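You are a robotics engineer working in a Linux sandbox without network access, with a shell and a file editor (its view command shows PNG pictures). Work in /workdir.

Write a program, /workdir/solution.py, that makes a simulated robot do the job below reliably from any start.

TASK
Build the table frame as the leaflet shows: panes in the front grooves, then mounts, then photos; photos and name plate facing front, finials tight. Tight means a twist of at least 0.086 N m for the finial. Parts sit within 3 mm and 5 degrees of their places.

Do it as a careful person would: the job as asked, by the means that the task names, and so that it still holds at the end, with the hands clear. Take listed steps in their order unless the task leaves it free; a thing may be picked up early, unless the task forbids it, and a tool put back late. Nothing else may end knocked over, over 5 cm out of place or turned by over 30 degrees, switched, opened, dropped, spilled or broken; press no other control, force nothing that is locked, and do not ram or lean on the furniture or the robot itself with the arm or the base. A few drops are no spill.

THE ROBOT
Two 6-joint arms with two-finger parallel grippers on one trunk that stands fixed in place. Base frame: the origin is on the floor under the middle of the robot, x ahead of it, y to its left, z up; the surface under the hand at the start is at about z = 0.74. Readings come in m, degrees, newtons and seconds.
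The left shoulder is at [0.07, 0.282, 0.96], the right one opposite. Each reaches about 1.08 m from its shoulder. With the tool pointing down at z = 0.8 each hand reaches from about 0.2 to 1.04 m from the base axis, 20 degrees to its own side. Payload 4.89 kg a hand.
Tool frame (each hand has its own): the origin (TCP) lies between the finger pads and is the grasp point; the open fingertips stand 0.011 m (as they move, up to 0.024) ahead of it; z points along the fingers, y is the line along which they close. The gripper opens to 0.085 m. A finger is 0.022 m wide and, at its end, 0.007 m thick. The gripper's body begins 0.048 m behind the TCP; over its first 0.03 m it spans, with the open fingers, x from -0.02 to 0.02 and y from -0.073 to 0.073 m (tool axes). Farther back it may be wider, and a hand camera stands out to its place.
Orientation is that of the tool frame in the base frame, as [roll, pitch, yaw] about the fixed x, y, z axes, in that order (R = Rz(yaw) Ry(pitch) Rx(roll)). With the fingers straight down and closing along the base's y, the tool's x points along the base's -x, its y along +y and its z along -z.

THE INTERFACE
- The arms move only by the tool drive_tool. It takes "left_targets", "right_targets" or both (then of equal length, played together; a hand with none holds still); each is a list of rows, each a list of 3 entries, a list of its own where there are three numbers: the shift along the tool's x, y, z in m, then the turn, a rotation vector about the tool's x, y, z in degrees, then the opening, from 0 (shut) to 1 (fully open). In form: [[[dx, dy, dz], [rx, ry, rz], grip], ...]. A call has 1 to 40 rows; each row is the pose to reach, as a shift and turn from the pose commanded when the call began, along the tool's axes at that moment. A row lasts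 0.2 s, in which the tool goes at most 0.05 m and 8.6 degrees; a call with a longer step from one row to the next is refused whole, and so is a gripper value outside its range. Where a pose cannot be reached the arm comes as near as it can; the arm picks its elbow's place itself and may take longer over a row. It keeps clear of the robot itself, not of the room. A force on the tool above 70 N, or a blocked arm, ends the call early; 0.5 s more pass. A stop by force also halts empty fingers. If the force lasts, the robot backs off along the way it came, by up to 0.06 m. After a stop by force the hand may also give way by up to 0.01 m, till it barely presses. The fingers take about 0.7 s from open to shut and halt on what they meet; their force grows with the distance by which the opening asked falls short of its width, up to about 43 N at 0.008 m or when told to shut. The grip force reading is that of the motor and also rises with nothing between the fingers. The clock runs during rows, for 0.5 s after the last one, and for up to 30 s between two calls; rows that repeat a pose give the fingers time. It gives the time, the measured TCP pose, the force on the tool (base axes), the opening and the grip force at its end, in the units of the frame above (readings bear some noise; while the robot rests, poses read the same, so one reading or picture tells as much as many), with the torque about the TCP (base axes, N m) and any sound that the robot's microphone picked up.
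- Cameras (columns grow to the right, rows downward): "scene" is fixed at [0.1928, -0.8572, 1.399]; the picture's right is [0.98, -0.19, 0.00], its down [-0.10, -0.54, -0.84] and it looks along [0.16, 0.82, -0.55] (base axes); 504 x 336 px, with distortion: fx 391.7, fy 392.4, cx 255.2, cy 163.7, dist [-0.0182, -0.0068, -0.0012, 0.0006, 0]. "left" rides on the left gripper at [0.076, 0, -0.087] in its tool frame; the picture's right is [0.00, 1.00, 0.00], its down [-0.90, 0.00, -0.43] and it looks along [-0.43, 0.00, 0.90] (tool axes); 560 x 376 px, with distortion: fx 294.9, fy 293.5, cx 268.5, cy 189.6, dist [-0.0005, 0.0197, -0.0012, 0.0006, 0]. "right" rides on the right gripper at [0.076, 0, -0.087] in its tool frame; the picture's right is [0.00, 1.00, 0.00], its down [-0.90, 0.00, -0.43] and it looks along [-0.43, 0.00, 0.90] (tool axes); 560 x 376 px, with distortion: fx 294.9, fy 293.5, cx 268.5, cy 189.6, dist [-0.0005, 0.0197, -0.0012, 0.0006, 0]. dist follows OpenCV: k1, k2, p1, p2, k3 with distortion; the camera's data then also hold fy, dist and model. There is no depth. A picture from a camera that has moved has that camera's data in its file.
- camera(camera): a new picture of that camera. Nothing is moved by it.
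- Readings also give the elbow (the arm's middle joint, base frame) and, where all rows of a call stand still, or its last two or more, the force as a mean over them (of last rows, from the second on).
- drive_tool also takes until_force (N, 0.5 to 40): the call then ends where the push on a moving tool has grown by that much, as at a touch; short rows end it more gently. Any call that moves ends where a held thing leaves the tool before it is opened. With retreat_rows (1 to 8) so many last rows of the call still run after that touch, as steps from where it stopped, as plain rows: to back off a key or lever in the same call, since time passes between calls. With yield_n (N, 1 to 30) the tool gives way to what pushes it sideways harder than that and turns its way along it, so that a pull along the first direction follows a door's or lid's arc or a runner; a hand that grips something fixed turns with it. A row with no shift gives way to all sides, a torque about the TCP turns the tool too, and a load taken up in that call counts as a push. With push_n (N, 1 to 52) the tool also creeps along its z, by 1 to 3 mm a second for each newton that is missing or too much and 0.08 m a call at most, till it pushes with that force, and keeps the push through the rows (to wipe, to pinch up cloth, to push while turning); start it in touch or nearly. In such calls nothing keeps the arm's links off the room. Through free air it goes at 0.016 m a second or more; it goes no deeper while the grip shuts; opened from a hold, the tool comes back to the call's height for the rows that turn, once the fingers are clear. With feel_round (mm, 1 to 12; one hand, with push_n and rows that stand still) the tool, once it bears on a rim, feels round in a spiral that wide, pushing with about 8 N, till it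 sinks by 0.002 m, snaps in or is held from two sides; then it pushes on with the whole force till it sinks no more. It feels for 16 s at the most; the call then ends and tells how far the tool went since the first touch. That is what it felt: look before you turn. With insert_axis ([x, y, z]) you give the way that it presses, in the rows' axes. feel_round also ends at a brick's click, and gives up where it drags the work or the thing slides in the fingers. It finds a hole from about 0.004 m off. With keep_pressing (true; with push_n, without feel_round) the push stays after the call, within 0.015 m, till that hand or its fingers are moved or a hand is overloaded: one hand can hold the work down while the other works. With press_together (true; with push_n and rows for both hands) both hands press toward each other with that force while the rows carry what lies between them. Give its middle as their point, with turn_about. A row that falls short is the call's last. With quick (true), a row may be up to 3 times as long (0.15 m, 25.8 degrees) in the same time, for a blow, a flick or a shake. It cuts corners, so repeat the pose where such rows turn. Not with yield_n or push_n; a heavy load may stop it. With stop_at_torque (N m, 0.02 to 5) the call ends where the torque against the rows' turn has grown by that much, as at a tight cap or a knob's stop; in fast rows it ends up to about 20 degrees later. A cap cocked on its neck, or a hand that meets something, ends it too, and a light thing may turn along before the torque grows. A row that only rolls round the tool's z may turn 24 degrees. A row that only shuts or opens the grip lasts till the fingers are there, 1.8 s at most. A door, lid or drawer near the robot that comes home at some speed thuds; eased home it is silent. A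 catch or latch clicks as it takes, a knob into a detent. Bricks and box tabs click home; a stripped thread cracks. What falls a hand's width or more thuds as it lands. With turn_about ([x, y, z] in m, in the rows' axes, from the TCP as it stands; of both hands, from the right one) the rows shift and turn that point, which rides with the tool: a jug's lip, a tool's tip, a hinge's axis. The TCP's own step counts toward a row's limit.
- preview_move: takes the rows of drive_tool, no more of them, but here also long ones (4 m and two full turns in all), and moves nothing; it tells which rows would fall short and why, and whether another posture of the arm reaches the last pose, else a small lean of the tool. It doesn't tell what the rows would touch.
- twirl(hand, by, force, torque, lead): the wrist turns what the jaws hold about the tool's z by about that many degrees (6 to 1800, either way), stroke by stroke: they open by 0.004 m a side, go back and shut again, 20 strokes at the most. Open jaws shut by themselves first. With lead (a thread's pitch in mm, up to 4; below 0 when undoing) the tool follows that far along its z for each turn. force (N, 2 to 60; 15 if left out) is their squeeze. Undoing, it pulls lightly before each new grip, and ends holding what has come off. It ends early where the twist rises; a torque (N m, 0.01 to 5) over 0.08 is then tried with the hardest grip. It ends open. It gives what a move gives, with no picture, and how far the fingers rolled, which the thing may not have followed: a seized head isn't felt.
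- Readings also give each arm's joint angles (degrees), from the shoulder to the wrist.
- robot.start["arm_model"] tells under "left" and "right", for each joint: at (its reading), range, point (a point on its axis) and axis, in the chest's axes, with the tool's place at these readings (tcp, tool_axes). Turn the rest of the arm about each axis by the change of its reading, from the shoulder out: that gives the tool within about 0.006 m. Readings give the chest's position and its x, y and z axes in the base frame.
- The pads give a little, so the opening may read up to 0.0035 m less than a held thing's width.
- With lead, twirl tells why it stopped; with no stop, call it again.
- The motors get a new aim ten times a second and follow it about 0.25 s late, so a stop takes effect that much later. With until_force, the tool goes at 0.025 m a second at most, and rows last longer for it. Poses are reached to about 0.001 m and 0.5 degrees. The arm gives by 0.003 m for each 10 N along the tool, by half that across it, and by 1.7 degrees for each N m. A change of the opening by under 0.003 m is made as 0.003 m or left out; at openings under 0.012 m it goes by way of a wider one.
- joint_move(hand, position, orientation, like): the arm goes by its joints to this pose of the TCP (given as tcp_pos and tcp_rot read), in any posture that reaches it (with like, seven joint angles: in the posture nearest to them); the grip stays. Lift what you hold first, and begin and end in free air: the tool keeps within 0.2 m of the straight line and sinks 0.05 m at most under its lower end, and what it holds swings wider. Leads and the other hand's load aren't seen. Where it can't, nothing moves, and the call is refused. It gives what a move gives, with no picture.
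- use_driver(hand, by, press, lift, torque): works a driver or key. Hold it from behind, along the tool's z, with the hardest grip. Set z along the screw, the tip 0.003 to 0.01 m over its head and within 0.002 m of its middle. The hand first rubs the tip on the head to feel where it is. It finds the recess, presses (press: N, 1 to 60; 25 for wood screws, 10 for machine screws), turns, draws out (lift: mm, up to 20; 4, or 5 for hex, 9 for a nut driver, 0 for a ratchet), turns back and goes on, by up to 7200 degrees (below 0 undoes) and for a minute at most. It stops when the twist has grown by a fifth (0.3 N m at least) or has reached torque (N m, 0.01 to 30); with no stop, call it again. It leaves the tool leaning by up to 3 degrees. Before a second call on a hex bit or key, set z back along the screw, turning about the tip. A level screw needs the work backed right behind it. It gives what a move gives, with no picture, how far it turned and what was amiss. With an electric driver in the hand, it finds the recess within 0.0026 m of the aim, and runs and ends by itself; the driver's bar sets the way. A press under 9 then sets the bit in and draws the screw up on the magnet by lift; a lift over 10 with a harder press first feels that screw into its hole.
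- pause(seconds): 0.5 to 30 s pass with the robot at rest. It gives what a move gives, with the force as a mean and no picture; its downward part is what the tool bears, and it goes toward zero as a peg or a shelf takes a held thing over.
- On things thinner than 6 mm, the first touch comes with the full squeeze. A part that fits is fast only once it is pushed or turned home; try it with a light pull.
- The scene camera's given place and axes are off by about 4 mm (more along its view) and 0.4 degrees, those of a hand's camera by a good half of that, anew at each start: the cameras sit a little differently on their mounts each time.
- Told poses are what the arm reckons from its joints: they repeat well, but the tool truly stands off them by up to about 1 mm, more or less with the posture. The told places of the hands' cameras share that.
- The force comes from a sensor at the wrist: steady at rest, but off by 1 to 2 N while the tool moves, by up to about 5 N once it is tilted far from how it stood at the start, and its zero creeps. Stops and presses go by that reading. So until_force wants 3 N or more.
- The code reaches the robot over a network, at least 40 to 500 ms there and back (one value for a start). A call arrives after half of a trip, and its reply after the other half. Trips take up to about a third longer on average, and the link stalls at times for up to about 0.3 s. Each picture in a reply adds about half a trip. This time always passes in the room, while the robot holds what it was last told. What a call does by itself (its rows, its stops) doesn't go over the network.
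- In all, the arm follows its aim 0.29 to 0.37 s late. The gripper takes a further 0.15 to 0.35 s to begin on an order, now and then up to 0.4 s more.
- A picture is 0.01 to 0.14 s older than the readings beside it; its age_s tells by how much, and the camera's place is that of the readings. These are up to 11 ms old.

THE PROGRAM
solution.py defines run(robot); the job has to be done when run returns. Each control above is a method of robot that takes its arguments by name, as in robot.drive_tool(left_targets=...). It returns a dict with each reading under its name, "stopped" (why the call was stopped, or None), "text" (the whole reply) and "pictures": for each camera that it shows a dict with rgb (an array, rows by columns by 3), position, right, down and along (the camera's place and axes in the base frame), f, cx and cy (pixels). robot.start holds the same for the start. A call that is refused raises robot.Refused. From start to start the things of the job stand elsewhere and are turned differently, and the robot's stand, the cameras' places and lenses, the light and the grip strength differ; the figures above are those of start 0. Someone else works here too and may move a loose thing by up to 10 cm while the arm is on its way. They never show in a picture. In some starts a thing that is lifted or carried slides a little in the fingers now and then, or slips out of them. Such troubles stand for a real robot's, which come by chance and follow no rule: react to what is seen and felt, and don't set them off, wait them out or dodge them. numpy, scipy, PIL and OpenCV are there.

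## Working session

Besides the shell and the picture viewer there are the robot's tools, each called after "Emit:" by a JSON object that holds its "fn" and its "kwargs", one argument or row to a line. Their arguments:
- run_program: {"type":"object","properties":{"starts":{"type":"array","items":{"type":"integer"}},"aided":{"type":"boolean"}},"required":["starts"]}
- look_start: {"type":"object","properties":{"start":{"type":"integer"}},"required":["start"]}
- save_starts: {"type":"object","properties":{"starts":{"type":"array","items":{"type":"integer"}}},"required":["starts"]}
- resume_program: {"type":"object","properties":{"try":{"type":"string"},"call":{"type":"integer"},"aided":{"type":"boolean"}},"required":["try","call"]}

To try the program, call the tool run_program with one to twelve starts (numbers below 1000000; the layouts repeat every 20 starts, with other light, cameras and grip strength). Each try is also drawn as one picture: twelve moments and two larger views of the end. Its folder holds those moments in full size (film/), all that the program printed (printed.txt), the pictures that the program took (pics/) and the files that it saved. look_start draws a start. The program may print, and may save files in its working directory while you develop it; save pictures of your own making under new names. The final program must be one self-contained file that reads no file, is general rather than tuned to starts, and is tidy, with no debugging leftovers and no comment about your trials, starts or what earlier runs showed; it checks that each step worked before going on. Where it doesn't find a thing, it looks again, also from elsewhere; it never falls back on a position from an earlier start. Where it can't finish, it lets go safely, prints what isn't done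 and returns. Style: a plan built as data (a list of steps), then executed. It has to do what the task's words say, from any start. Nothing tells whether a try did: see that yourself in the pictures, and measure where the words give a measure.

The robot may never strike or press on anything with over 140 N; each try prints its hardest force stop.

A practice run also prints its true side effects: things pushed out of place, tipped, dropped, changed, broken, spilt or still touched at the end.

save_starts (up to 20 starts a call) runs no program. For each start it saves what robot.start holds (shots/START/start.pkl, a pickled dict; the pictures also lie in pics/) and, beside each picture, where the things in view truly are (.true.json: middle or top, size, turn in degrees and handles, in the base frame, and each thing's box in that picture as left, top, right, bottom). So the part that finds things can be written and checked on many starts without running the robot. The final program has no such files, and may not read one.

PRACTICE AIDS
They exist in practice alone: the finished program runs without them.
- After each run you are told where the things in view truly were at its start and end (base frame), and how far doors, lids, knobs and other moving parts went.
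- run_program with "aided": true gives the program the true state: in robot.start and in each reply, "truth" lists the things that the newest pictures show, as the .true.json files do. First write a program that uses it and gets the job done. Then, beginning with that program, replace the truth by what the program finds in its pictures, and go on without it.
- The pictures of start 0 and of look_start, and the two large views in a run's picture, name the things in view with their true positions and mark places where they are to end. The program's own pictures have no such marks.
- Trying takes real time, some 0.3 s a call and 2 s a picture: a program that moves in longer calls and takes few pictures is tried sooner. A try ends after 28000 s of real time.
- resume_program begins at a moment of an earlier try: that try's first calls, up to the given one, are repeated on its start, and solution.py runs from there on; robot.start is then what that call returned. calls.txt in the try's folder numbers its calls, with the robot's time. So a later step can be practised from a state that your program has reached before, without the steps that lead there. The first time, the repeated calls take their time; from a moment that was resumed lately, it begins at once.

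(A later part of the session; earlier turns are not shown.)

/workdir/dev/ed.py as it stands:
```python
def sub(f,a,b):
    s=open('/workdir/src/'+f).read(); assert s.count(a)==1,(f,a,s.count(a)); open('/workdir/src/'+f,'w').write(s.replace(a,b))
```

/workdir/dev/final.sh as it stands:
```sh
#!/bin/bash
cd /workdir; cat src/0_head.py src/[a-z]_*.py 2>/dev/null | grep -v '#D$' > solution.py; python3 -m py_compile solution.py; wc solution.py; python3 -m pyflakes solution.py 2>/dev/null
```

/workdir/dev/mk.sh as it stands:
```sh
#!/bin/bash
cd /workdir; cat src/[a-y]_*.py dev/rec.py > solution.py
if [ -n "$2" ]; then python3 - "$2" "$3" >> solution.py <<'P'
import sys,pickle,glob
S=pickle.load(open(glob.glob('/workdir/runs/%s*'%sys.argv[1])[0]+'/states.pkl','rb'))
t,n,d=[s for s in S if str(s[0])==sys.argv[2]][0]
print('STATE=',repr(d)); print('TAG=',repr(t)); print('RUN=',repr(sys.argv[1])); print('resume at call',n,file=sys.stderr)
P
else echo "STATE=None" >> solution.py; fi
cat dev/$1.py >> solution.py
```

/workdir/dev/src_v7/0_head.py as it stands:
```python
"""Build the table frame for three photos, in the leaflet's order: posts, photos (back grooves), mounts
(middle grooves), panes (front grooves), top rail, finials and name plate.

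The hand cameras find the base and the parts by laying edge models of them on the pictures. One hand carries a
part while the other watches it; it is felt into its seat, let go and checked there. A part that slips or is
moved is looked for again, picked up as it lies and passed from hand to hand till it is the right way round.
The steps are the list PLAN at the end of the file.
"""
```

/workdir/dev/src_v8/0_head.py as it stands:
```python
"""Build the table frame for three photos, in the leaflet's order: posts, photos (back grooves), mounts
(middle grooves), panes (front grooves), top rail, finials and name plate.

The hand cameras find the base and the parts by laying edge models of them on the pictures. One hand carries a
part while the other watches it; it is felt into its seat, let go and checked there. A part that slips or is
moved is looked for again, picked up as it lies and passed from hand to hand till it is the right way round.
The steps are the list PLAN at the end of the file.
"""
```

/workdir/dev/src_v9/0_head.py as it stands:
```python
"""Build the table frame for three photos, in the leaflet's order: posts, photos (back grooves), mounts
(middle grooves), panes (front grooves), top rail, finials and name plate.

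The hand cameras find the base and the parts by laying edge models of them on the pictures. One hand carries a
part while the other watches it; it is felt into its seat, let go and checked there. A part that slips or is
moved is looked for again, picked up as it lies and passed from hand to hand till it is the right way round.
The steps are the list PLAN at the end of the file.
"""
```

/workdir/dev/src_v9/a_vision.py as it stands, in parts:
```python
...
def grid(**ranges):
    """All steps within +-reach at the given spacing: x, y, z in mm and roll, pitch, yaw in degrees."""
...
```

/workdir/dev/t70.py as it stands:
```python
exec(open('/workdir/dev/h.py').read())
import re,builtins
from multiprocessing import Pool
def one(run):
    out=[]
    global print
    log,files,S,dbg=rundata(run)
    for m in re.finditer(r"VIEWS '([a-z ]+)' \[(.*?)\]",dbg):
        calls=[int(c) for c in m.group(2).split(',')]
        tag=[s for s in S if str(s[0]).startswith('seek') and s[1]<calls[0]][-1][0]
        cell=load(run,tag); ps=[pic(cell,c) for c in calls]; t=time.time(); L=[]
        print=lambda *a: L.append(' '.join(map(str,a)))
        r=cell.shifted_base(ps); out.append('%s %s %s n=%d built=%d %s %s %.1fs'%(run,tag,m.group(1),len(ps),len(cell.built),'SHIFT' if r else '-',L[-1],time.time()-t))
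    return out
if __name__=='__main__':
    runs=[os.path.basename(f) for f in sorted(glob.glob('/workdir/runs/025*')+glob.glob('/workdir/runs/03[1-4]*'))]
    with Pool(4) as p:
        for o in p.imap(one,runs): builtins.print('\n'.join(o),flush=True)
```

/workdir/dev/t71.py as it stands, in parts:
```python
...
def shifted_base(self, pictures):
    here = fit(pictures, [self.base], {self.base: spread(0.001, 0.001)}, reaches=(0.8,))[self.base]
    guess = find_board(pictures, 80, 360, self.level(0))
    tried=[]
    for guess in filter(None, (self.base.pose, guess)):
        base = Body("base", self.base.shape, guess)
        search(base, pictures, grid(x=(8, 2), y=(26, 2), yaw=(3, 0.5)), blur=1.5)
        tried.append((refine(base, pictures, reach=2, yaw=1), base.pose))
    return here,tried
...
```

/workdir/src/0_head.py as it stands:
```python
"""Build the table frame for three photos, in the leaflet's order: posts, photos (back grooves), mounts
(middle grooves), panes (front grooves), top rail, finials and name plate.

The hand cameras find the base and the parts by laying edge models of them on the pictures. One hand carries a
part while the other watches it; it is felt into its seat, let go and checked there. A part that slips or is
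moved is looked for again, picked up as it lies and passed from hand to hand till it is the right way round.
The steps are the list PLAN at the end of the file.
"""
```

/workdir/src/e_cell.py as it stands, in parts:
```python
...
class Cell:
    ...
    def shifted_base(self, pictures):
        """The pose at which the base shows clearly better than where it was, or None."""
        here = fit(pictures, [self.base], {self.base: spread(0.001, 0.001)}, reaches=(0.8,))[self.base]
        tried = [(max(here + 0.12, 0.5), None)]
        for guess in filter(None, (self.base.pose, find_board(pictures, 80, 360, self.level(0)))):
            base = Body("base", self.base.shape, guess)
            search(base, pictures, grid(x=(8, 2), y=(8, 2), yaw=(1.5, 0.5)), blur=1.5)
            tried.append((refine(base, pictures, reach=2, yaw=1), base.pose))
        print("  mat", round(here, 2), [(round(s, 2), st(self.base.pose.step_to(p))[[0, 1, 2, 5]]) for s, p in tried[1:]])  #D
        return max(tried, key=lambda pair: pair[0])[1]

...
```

```bash
cd /workdir && python3 - <<'E'
exec(open('dev/ed.py').read())
sub('e_cell.py','tried = [(max(here + 0.12, 0.5), None)]','tried = [(max(here + 0.12, 0.42), None)]')
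sub('e_cell.py','grid(x=(8, 2), y=(8, 2), yaw=(1.5, 0.5)), blur=1.5)','grid(x=(8, 2), y=(26, 2), yaw=(3, 0.5)), blur=1.5)')
E
grep -n "tried = \[(max\|y=(26" src/e_cell.py; sed -i 's/Pool(4)/Pool(2)/' dev/t70.py; OMP_NUM_THREADS=1 timeout 570 python3 dev/t70.py | grep -v '^$' | cut -c1-190
```

```text
163:        tried = [(max(here + 0.12, 0.42), None)]
166:            search(base, pictures, grid(x=(8, 2), y=(26, 2), yaw=(3, 0.5)), blur=1.5)
025_start164 seek64 double post n=11 built=0 -   mat 0.9 [(np.float64(0.91), array([-0.1 ,  0.3 ,  0.15,  0.02])), (np.float64(0.91), array([-0.14,  0.29,  0.19,  0.02]))] 5.0s
025_start164 seek471 finial n=11 built=14 -   mat 0.52 [(np.float64(0.48), array([-0.31,  0.21,  0.07,  0.13])), (np.float64(0.29), array([-7.96,  0.48, -0.01, -3.38]))] 4.7s
025_start164 seek658 finial n=11 built=17 -   mat 0.52 [(np.float64(0.52), array([ 0.02,  0.8 , -0.2 ,  0.01])), (np.float64(0.28), array([-5.86,  1.17, -0.04,  2.84]))] 4.9s
025_start164 seek682 finial n=6 built=17 -   mat 0.61 [(np.float64(0.61), array([-0.34,  1.45, -0.  , -0.01])), (np.float64(0.45), array([-3.02, 22.35,  0.01, -1.42]))] 2.9s
025_start164 seek695 finial n=6 built=17 -   mat 0.57 [(np.float64(0.57), array([-0.05,  0.35,  0.1 , -0.01])), (np.float64(0.46), array([ -0.1 , -14.66,   0.07,   0.03]))] 2.7s
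025_start164 seek708 finial n=11 built=17 -   mat 0.4 [(np.float64(0.41), array([ 0.24,  0.64, -0.1 ,  0.05])), (np.float64(0.41), array([ 0.14,  0.62, -0.04, -0.  ]))] 4.7s
025_start164 seek732 finial n=6 built=17 -   mat 0.56 [(np.float64(0.56), array([-0.26,  0.54, -0.07, -0.03])), (np.float64(0.47), array([-0.09, 22.24, -0.12,  0.04]))] 2.6s
025_start164 seek745 finial n=6 built=17 -   mat 0.52 [(np.float64(0.52), array([-0.08,  0.24, -0.  ,  0.01])), (np.float64(0.42), array([ -1.95, -15.88,  -0.07,   0.74]))] 2.6s
025_start165 seek248 mount n=6 built=7 -   mat 0.51 [(np.float64(0.51), array([0.05, 0.14, 0.22, 0.02])), (np.float64(0.46), array([ 0.04, 16.24,  0.17,  0.02]))] 2.7s
025_start165 seek296 mount n=6 built=8 -   mat 0.46 [(np.float64(0.48), array([ 0.36,  0.17,  0.03, -0.06])), (np.float64(0.48), array([ 0.47,  0.12,  0.04, -0.11]))] 2.7s
025_start165 seek345 mount n=11 built=9 -   mat 0.48 [(np.float64(0.48), array([ 0.09,  0.56,  0.25, -0.02])), (np.float64(0.48), array([ 0.09,  0.48,  0.25, -0.03]))] 4.8s
025_start165 seek482 finial n=11 built=13 -   mat 0.49 [(np.float64(0.5), array([ 0.09, -0.11,  0.26, -0.01])), (np.float64(0.33), array([-3.33, -0.28,  0.14, -1.14]))] 4.8s
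025_start165 seek539 finial n=11 built=13 -   mat 0.5 [(np.float64(0.5), array([ 0.03, -0.26,  0.07,  0.  ])), (np.float64(0.32), array([-3.4 , -0.26,  0.18, -1.15]))] 4.6s
025_start165 seek758 name plate n=11 built=17 -   mat 0.43 [(np.float64(0.43), array([-0.06,  0.02,  0.14, -0.08])), (np.float64(0.44), array([-0.08, -0.01,  0.13, -0.08]))] 4.7s
025_start166 seek114 double post n=12 built=2 -   mat 0.7 [(np.float64(0.7), array([-0.03,  0.04, -0.02, -0.01])), (np.float64(0.7), array([-0.05,  0.07, -0.02, -0.02]))] 5.2s
025_start166 seek238 sunset photo n=6 built=6 -   mat 0.59 [(np.float64(0.44), array([-2.63, -2.35, -0.17,  1.13])), (np.float64(0.59), array([ 0.19, -2.03, -0.32,  0.07]))] 2.9s
025_start166 seek376 pane n=11 built=10 -   mat 0.53 [(np.float64(0.53), array([ 0.03, -0.06, -0.11, -0.  ])), (np.float64(0.53), array([ 0.03, -0.22, -0.15, -0.01]))] 5.0s
025_start166 seek418 pane n=11 built=11 -   mat 0.5 [(np.float64(0.51), array([ 0.07, -0.01, -0.1 , -0.02])), (np.float64(0.51), array([ 0.08, -0.01, -0.1 ,  0.01]))] 4.9s
025_start166 seek545 finial n=6 built=14 -   mat 0.56 [(np.float64(0.55), array([-0.06, -0.15, -0.27, -0.08])), (np.float64(0.55), array([-0.06, -0.12, -0.26, -0.08]))] 3.0s
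025_start166 seek600 finial n=11 built=15 -   mat 0.48 [(np.float64(0.48), array([-0.  , -0.02, -0.2 , -0.01])), (np.float64(0.48), array([ 0.  , -0.02, -0.2 , -0.01]))] 5.3s
025_start167 seek99 end post n=6 built=1 -   mat 0.8 [(np.float64(0.82), array([ 0.31,  0.06, -0.4 ,  0.13])), (np.float64(0.82), array([ 0.26,  0.05, -0.39,  0.14]))] 2.8s
025_start167 seek170 double post n=11 built=2 -   mat 0.74 [(np.float64(0.74), array([ 0.18,  0.01, -0.35,  0.04])), (np.float64(0.74), array([ 0.18,  0.  , -0.35,  0.04]))] 5.1s
025_start167 seek249 double post n=11 built=2 -   mat 0.67 [(np.float64(0.69), array([ 0.37,  0.05, -0.25,  0.01])), (np.float64(0.69), array([ 0.38,  0.04, -0.26,  0.02]))] 5.3s
025_start167 seek360 hill photo n=6 built=4 -   mat 0.63 [(np.float64(0.64), array([-0.08, -0.17, -0.1 ,  0.05])), (np.float64(0.48), array([ -0.03, -20.09,  -0.18,   0.13]))] 2.7s
025_start167 seek468 mount n=11 built=7 -   mat 0.55 [(np.float64(0.56), array([0.16, 0.21, 0.01, 0.05])), (np.float64(0.56), array([ 0.16,  0.18, -0.  ,  0.05]))] 5.3s
025_start167 seek758 finial n=11 built=16 -   mat 0.5 [(np.float64(0.51), array([ 0.24,  0.23, -0.23,  0.04])), (np.float64(0.28), array([-6.01,  0.2 , -0.07,  2.55]))] 5.1s
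025_start168 seek143 end post n=6 built=3 -   mat 0.77 [(np.float64(0.77), array([-0.15,  0.14,  0.51,  0.06])), (np.float64(0.77), array([-0.16,  0.14,  0.51,  0.05]))] 3.1s
025_start168 seek271 sunset photo n=11 built=6 -   mat 0.56 [(np.float64(0.57), array([ 0.29, -0.54,  0.07,  0.02])), (np.float64(0.57), array([ 0.29, -0.51,  0.07,  0.01]))] 5.1s
025_start168 seek379 pane n=11 built=10 -   mat 0.55 [(np.float64(0.55), array([ 0.  , -0.33,  0.12, -0.01])), (np.float64(0.55), array([-0.  , -0.31,  0.13, -0.  ]))] 4.9s
025_start168 seek697 name plate n=11 built=18 -   mat 0.48 [(np.float64(0.48), array([ 0.29, -0.47,  0.02,  0.01])), (np.float64(0.48), array([ 0.28, -0.46,  0.03, -0.01]))] 4.8s
025_start169 seek90 end post n=6 built=1 -   mat 0.77 [(np.float64(0.77), array([-0.01, -0.06, -0.36,  0.11])), (np.float64(0.77), array([ 0.01, -0.06, -0.36,  0.1 ]))] 2.9s
025_start170 seek155 end post n=6 built=3 -   mat 0.6 [(np.float64(0.59), array([ 0.24,  0.32, -0.29, -0.02])), (np.float64(0.59), array([ 0.22,  0.41, -0.26, -0.03]))] 2.9s
025_start170 seek212 boat photo n=11 built=5 -   mat 0.61 [(np.float64(0.61), array([ 0.01, -0.14, -0.02, -0.02])), (np.float64(0.57), array([ 0.03, -1.8 ,  0.01, -0.02]))] 4.9s
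025_start170 seek520 finial n=6 built=15 -   mat 0.54 [(np.float64(0.56), array([ 0.27, -0.22, -0.35, -0.03])), (np.float64(0.26), array([-10.27,  16.06,  -0.05,  -3.96]))] 2.9s
025_start170 seek614 finial n=6 built=17 -   mat 0.58 [(np.float64(0.58), array([ 0.19, -0.42, -0.11, -0.  ])), (np.float64(0.58), array([ 0.2 , -0.49, -0.12,  0.01]))] 2.8s
025_start171 seek114 double post n=6 built=2 -   mat 0.9 [(np.float64(0.9), array([-0.39,  0.04,  0.08, -0.04])), (np.float64(0.9), array([-0.39,  0.04,  0.08, -0.04]))] 2.8s
025_start171 seek354 pane n=6 built=10 -   mat 0.6 [(np.float64(0.42), array([-3.13,  2.43,  0.02, -1.23])), (np.float64(0.54), array([-0.11, 21.42, -0.01,  0.06]))] 2.4s
025_start171 seek453 rail n=11 built=13 -   mat 0.56 [(np.float64(0.56), array([ 0.04,  0.09, -0.44, -0.05])), (np.float64(0.56), array([ 0.04,  0.06, -0.44, -0.06]))] 4.8s
031_start165 seek0 mount n=11 built=9 -   mat 0.48 [(np.float64(0.49), array([ 0.21, -0.03,  0.14, -0.03])), (np.float64(0.49), array([ 0.19, -0.07,  0.13, -0.02]))] 4.6s
031_start165 seek45 mount n=11 built=9 -   mat 0.47 [(np.float64(0.48), array([ 0.16,  0.14,  0.2 , -0.  ])), (np.float64(0.48), array([ 0.14,  0.08,  0.19, -0.  ]))] 4.9s
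031_start165 seek88 mount n=11 built=9 -   mat 0.47 [(np.float64(0.48), array([0.05, 0.6 , 0.3 , 0.02])), (np.float64(0.48), array([0.04, 0.56, 0.29, 0.02]))] 4.7s
031_start165 seek133 mount n=11 built=9 -   mat 0.45 [(np.float64(0.45), array([-0.09,  0.55,  0.35,  0.04])), (np.float64(0.46), array([-0.11,  0.67,  0.33,  0.08]))] 4.7s
031_start165 seek177 mount n=11 built=9 -   mat 0.45 [(np.float64(0.45), array([-0.24,  0.45,  0.28,  0.09])), (np.float64(0.45), array([-0.28,  0.49,  0.28,  0.11]))] 4.7s
031_start165 seek220 mount n=11 built=9 -   mat 0.45 [(np.float64(0.47), array([-0.36,  0.87,  0.18,  0.11])), (np.float64(0.47), array([-0.35,  0.84,  0.18,  0.1 ]))] 4.9s
031_start165 seek261 mount n=11 built=9 -   mat 0.44 [(np.float64(0.46), array([-0.32,  0.87,  0.21,  0.1 ])), (np.float64(0.46), array([-0.31,  0.82,  0.2 ,  0.11]))] 5.1s
032_start165 seek0 mount n=11 built=9 -   mat 0.49 [(np.float64(0.5), array([ 0.13,  0.11,  0.22, -0.01])), (np.float64(0.5), array([ 0.11,  0.08,  0.22, -0.01]))] 4.9s
032_start165 seek40 mount n=6 built=9 -   mat 0.45 [(np.float64(0.45), array([ 0.28, -0.35, -0.  ,  0.16])), (np.float64(0.46), array([ 0.21, -0.45, -0.06,  0.08]))] 3.0s
032_start165 seek71 mount n=10 built=9 -   mat 0.46 [(np.float64(0.47), array([-0.34, -0.05,  0.25, -0.1 ])), (np.float64(0.47), array([-0.31, -0.01,  0.28, -0.11]))] 4.5s
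032_start165 seek113 mount n=10 built=9 -   mat 0.45 [(np.float64(0.46), array([-0.29, -0.34,  0.23, -0.08])), (np.float64(0.45), array([-0.27, -0.39,  0.22, -0.08]))] 4.6s
032_start165 seek152 mount n=10 built=9 -   mat 0.44 [(np.float64(0.46), array([-0.28, -0.33,  0.28, -0.15])), (np.float64(0.46), array([-0.37, -0.5 ,  0.25, -0.11]))] 4.8s
032_start165 seek192 mount n=10 built=9 -   mat 0.44 [(np.float64(0.46), array([-0.37, -0.49,  0.28, -0.11])), (np.float64(0.46), array([-0.4 , -0.55,  0.24, -0.09]))] 4.6s
032_start165 seek229 mount n=10 built=9 -   mat 0.46 [(np.float64(0.48), array([-0.37, -0.79,  0.29, -0.06])), (np.float64(0.47), array([-0.39, -0.43,  0.34, -0.05]))] 4.6s
033_start165 seek8 mount n=11 built=9 -   mat 0.49 [(np.float64(0.49), array([ 0.12, -0.31,  0.08, -0.02])), (np.float64(0.49), array([ 0.1 , -0.07,  0.08, -0.01]))] 5.0s
033_start165 seek81 mount n=10 built=9 -   mat 0.48 [(np.float64(0.48), array([ 0.04,  0.36,  0.33, -0.04])), (np.float64(0.48), array([ 0.02,  0.57,  0.36, -0.02]))] 4.6s
033_start165 seek158 mount n=11 built=9 -   mat 0.45 [(np.float64(0.47), array([-0.09,  1.09,  0.28,  0.04])), (np.float64(0.47), array([-0.07,  1.04,  0.28,  0.03]))] 5.1s
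033_start165 seek227 mount n=11 built=9 -   mat 0.42 [(np.float64(0.45), array([-0.28,  1.33,  0.17,  0.13])), (np.float64(0.45), array([-0.27,  1.28,  0.18,  0.13]))] 5.0s
033_start165 seek305 mount n=11 built=9 -   mat 0.42 [(np.float64(0.47), array([-0.46,  2.09,  0.2 ,  0.11])), (np.float64(0.47), array([-0.44,  2.2 ,  0.21,  0.13]))] 4.9s
033_start165 seek378 mount n=11 built=9 -   mat 0.41 [(np.float64(0.46), array([-0.53,  2.76,  0.08,  0.13])), (np.float64(0.47), array([-0.48,  2.48,  0.05,  0.14]))] 4.8s
034_start165 seek0 mount n=11 built=9 -   mat 0.49 [(np.float64(0.49), array([ 0.15,  0.05,  0.12, -0.01])), (np.float64(0.5), array([ 0.14, -0.39,  0.05, -0.03]))] 5.0s
034_start165 seek46 mount n=11 built=9 -   mat 0.47 [(np.float64(0.48), array([0.05, 0.02, 0.38, 0.03])), (np.float64(0.48), array([ 0.04, -0.02,  0.39,  0.04]))] 5.0s
034_start165 seek106 mount n=11 built=9 -   mat 0.46 [(np.float64(0.46), array([-0.1 ,  0.27,  0.32,  0.05])), (np.float64(0.46), array([-0.11,  0.21,  0.32,  0.06]))] 4.8s
```

```bash
cd /workdir && bash dev/mk.sh e10 && python3 -m py_compile solution.py
```

```text
(no output)
```

Emit:
{"fn": "run_program", "kwargs": {
  "starts": [235,233]
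}}

```text
start 235: the program ran to its end; ended at 1877 s after 677 calls; force stops 0; side effects: none; picture: runs/038_start235/film.png
truly, at the start (base frame, m): end post middle [0.317, 0.15, 0.835], turned -90.0 degrees; double grooved post middle [0.417, 0.15, 0.835], turned -90.0 degrees; double grooved post middle [0.417, -0.35, 0.835], turned -90.0 degrees; end post middle [0.317, -0.35, 0.835], turned -90.0 degrees; small pane middle [0.302, 0.265, 0.815], turned -90.0 degrees; small window mount middle [0.562, 0.265, 0.815], turned -90.0 degrees; hill photo middle [0.417, -0.472, 0.815], turned -90.0 degrees; small pane middle [0.387, 0.265, 0.815], turned -90.0 degrees; small window mount middle [0.562, 0.145, 0.815], turned -90.0 degrees; boat photo middle [0.532, -0.458, 0.815], turned -90.0 degrees; small pane middle [0.472, 0.265, 0.815], turned -90.0 degrees; small window mount middle [0.562, -0.34, 0.815], turned -90.0 degrees; sunset photo middle [0.302, -0.458, 0.815], turned -90.0 degrees; top rail middle [0.359, -0.1, 0.758], turned -90.0 degrees; name plate middle [0.299, -0.1, 0.767], turned -90.0 degrees; finial middle [0.297, 0.09, 0.762], turned 98.0 degrees
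truly, at the end (base frame, m): end post middle [0.462, 0.052, 0.845], turned -92.0 degrees; double grooved post middle [0.462, -0.049, 0.845], turned -92.0 degrees; double grooved post middle [0.462, -0.15, 0.845], turned -92.0 degrees; end post middle [0.462, -0.252, 0.845], turned 89.0 degrees; small pane middle [0.456, -0.2, 0.845], turned -90.0 degrees; small window mount middle [0.462, -0.202, 0.845], turned -90.0 degrees; hill photo middle [0.469, 0.002, 0.845], turned -90.0 degrees; small pane middle [0.455, -0.099, 0.845], turned -89.0 degrees; small window mount middle [0.462, 0.001, 0.845], turned -90.0 degrees; boat photo middle [0.468, -0.1, 0.845], turned -89.0 degrees; small pane middle [0.456, 0.002, 0.845], turned -90.0 degrees; small window mount middle [0.462, -0.1, 0.845], turned -90.0 degrees; sunset photo middle [0.469, -0.202, 0.845], turned -90.0 degrees; top rail middle [0.462, -0.101, 0.916], turned -90.0 degrees; name plate middle [0.434, -0.099, 0.788], turned -90.0 degrees; finial middle [0.462, 0.052, 0.935], turned 99.0 degrees

start 233: the program ran to its end; ended at 1933 s after 650 calls; force stops 0; side effects: none; picture: runs/038_start233/film.png
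truly, at the start (base frame, m): end post middle [0.317, 0.2, 0.835], turned -90.0 degrees; double grooved post middle [0.417, 0.2, 0.835], turned -90.0 degrees; double grooved post middle [0.417, -0.3, 0.835], turned -90.0 degrees; end post middle [0.317, -0.3, 0.835], turned -90.0 degrees; small pane middle [0.302, 0.315, 0.815], turned -90.0 degrees; small window mount middle [0.562, 0.315, 0.815], turned -90.0 degrees; hill photo middle [0.417, -0.422, 0.815], turned -90.0 degrees; small pane middle [0.387, 0.315, 0.815], turned -90.0 degrees; small window mount middle [0.562, 0.195, 0.815], turned -90.0 degrees; boat photo middle [0.532, -0.408, 0.815], turned -90.0 degrees; small pane middle [0.472, 0.315, 0.815], turned -90.0 degrees; small window mount middle [0.562, -0.29, 0.815], turned -90.0 degrees; sunset photo middle [0.302, -0.408, 0.815], turned -90.0 degrees; top rail middle [0.359, -0.05, 0.758], turned -90.0 degrees; name plate middle [0.299, -0.05, 0.767], turned -90.0 degrees; finial middle [0.299, 0.09, 0.765], turned -90.0 degrees
truly, at the end (base frame, m): end post middle [0.462, 0.102, 0.845], turned -92.0 degrees; double grooved post middle [0.462, 0.0, 0.845], turned -92.0 degrees; double grooved post middle [0.462, -0.101, 0.845], turned -90.0 degrees; end post middle [0.462, -0.202, 0.845], turned 89.0 degrees; small pane middle [0.456, -0.152, 0.845], turned -90.0 degrees; small window mount middle [0.462, -0.152, 0.845], turned -90.0 degrees; hill photo middle [0.469, 0.051, 0.845], turned -90.0 degrees; small pane middle [0.456, -0.05, 0.845], turned -90.0 degrees; small window mount middle [0.463, 0.052, 0.845], turned -90.0 degrees; boat photo middle [0.469, -0.051, 0.845], turned -90.0 degrees; small pane middle [0.456, 0.052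, 0.845], turned -90.0 degrees; small window mount middle [0.462, -0.05, 0.845], turned -89.0 degrees; sunset photo middle [0.469, -0.152, 0.845], turned -90.0 degrees; top rail middle [0.461, -0.051, 0.916], turned -90.0 degrees; name plate middle [0.434, -0.051, 0.788], turned -90.0 degrees; finial middle [0.462, 0.001, 0.935], turned -61.0 degrees
```

```bash
cd /workdir; for s in 235 233; do echo == $s; cat runs/038_start$s/printed.txt | head -20; grep -v '^  ' runs/038_start$s/dbg.txt | grep -v STEP; grep -n "way\|mat \|watch" runs/038_start$s/dbg.txt | head -24 | cut -c1-170; done
```

```text
== 235
rail 1: the rail slipped out of the fingers
UNDONE []
7:  way [169, 169, 179, 179, 179, 179, 179, 179, 179, 179]
8:  watch 0.76 [ 0.4  -0.   -0.01  0.03 -0.29  0.02] 22.4 64
17:  way [171, 171, 171, 171, 171, 171, 171, 171, 171, 171, 171, 171, 171, 171, 181, 181, 181, 181, 181, 181, 181, 181, 181, 181]
18:  watch 0.83 [-0.06 -0.14  0.16 -0.11  0.05  0.03] 22.4 90
27:  way [170, 170, 180, 180, 180, 180, 180, 180, 180, 180]
28:  watch 0.79 [-0.35  0.28 -0.11  0.07  0.2  -0.03] 22.7 116
37:  way [170, 170, 170, 170, 180, 180, 180, 180, 180]
38:  watch 0.87 [ 0.23  0.    0.27  0.   -0.12  0.03] 22.4 145
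47:  watch 0.83 [ 0.2  -0.18  0.31  0.05 -0.07  0.07] 2.8 177
56:  watch 0.8 [ 0.17 -0.31  0.45  0.1  -0.07  0.04] 2.8 205
65:  watch 0.76 [ 0.01  0.21 -5.17 -0.19 -0.03  0.03] 2.8 230
74:  watch 0.8 [-0.11 -0.26 -0.26 -0.06  0.08  0.08] 2.5 255
83:  watch 0.71 [-0.17  0.24 -2.3   0.01  0.09  0.11] 2.5 279
92:  watch 0.82 [-0.15 -0.05 -0.37  0.01  0.05  0.08] 2.5 306
101:  watch 0.68 [-0.08 -0.43  0.3  -0.01  0.05 -0.  ] 2.5 333
110:  watch 0.68 [-0.24 -0.61 -5.02 -0.26  0.12 -0.1 ] 2.5 358
119:  watch 0.73 [-0.36 -0.57  0.2  -0.13  0.14  0.04] 2.5 383
130:  mat 0.55 [(0.55, array([ 0.56,  0.03, -0.23,  0.1 ])), (0.56, array([ 0.45, -0.04, -0.16,  0.14]))]
137:  watch 0.91 [ 0.11  0.19  0.05  0.12  0.14 -0.03] 26.0 445
146:  way [41, 41, 101, 141, 181, 201, 201, 201]
147:  watch 0.69 [-0.01 -0.46  0.35  0.09 -0.   -0.  ] 20.7 474
162:  way [24, 24, 24, 24, 24, 24, 24, 24, 24, 24, 24, 24, 24, 24, 24, 24, 24, 24, 24, 24, 24, 24, 24, 24, 24, 24, 24, 24, 24, 24, 24, 24, 24, 24, 24, 24, 24]
167:  way [111, 151, 181, 201, 201, 201]
168:  watch 0.71 [ 0.25 -0.04  0.14  0.25  0.02  0.  ] 19.9 523
== 233
mount 1: the mount slipped out of the fingers
UNDONE []
7:  way [170, 170, 180, 180, 180, 180, 180, 180, 180, 180]
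8:  watch 0.73 [-0.34  0.29 -0.33  0.03  0.18 -0.1 ] 22.4 64
17:  way [170, 170, 170, 170, 170, 170, 170, 170, 170, 170, 170, 170, 170, 170, 180, 180, 180, 180, 180, 180, 180, 180, 180, 180, 180]
18:  watch 0.74 [ 0.03 -0.02 -2.09 -0.2   0.05  0.01] 22.4 91
27:  way [170, 170, 180, 180, 180, 180, 180, 180, 180, 180]
28:  watch 0.71 [-0.24  0.03  0.22 -0.26  0.09  0.05] 22.8 117
37:  way [170, 170, 170, 170, 180, 180, 180, 180]
38:  watch 0.82 [ 0.09  0.13  0.46 -0.12 -0.07 -0.01] 22.4 143
47:  watch 0.86 [ 0.01 -0.27  0.7  -0.08  0.02  0.03] 2.6 169
56:  watch 0.83 [-0.15 -0.04  0.84  0.21  0.04 -0.  ] 2.6 199
65:  watch 0.77 [ 0.1  -0.04  0.81 -0.05 -0.04  0.04] 2.6 224
76:  mat 0.48 [(0.48, array([0.03, 0.16, 0.02, 0.01])), (0.42, array([ 0.05, 20.25, -0.07,  0.  ]))]
83:  watch 0.74 [-0.18 -0.26 -0.11 -0.03  0.05 -0.02] 2.3 275
92:  watch 0.71 [-0.11 -0.04  0.25 -0.04  0.03  0.04] 2.3 301
101:  watch 0.77 [-0.07 -0.27 -5.54  0.01  0.01 -0.07] 2.3 329
110:  watch 0.6 [-0.33 -0.59  0.28 -0.07  0.04  0.11] 2.3 353
119:  watch 0.71 [-0.   -0.48  0.15 -0.08 -0.06 -0.06] 2.3 379
128:  watch 0.71 [-0.04  0.03  0.24  0.05 -0.05 -0.07] 2.3 404
137:  watch 0.86 [-0.03  0.23  0.21 -0.05  0.07  0.12] 26.1 432
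146:  way [40, 40, 40, 120, 150, 190, 200, 200, 200]
147:  watch 0.66 [ 0.13 -0.17  0.24  0.25 -0.01 -0.  ] 20.8 459
162:  way [23, 33, 43, 53, 53, 53, 53, 53, 53, 53, 53, 53, 53, 53, 53, 53, 53, 53, 63, 73, 83, 93, 93, 93, 93, 93, 93, 93, 93, 93, 93, 93]
170:  way [23, 23, 33, 43, 53, 53, 53, 53, 53, 53, 53, 53, 53, 53, 53, 53, 53, 53, 53, 73, 83, 93, 103, 103, 103, 103, 103, 103, 103, 103, 103, 103]
175:  way [90, 130, 160, 190, 200, 200, 200]
```

View /workdir/runs/038_start235/film.png

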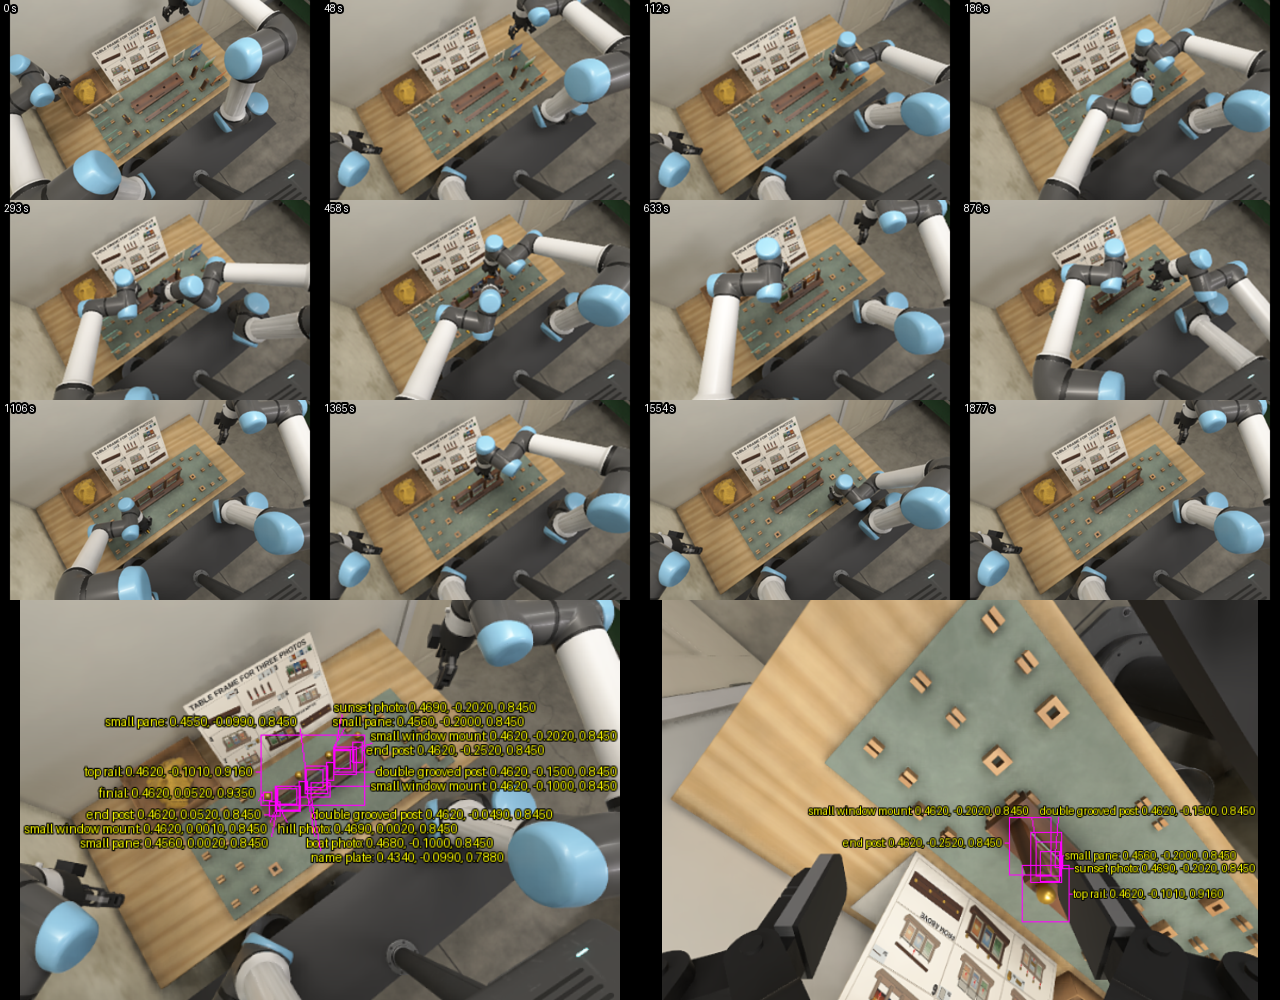

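```bash
cd /workdir && bash dev/final.sh; awk 'length>120' solution.py; grep -n '#D\|REC\|snapshot\|open(\|pickle\|st(\b' solution.py | grep -v 'first(\|dist(\|list(\|post(\|rest(\|nearest(\|test(\|last(' | head; grep -n '#' solution.py | grep -v '# ----' ; cp solution.py dev/final_v10.py; rm -rf dev/src_v10; cp -r src dev/src_v10
```

```text
  2202  13447 107543 solution.py
```

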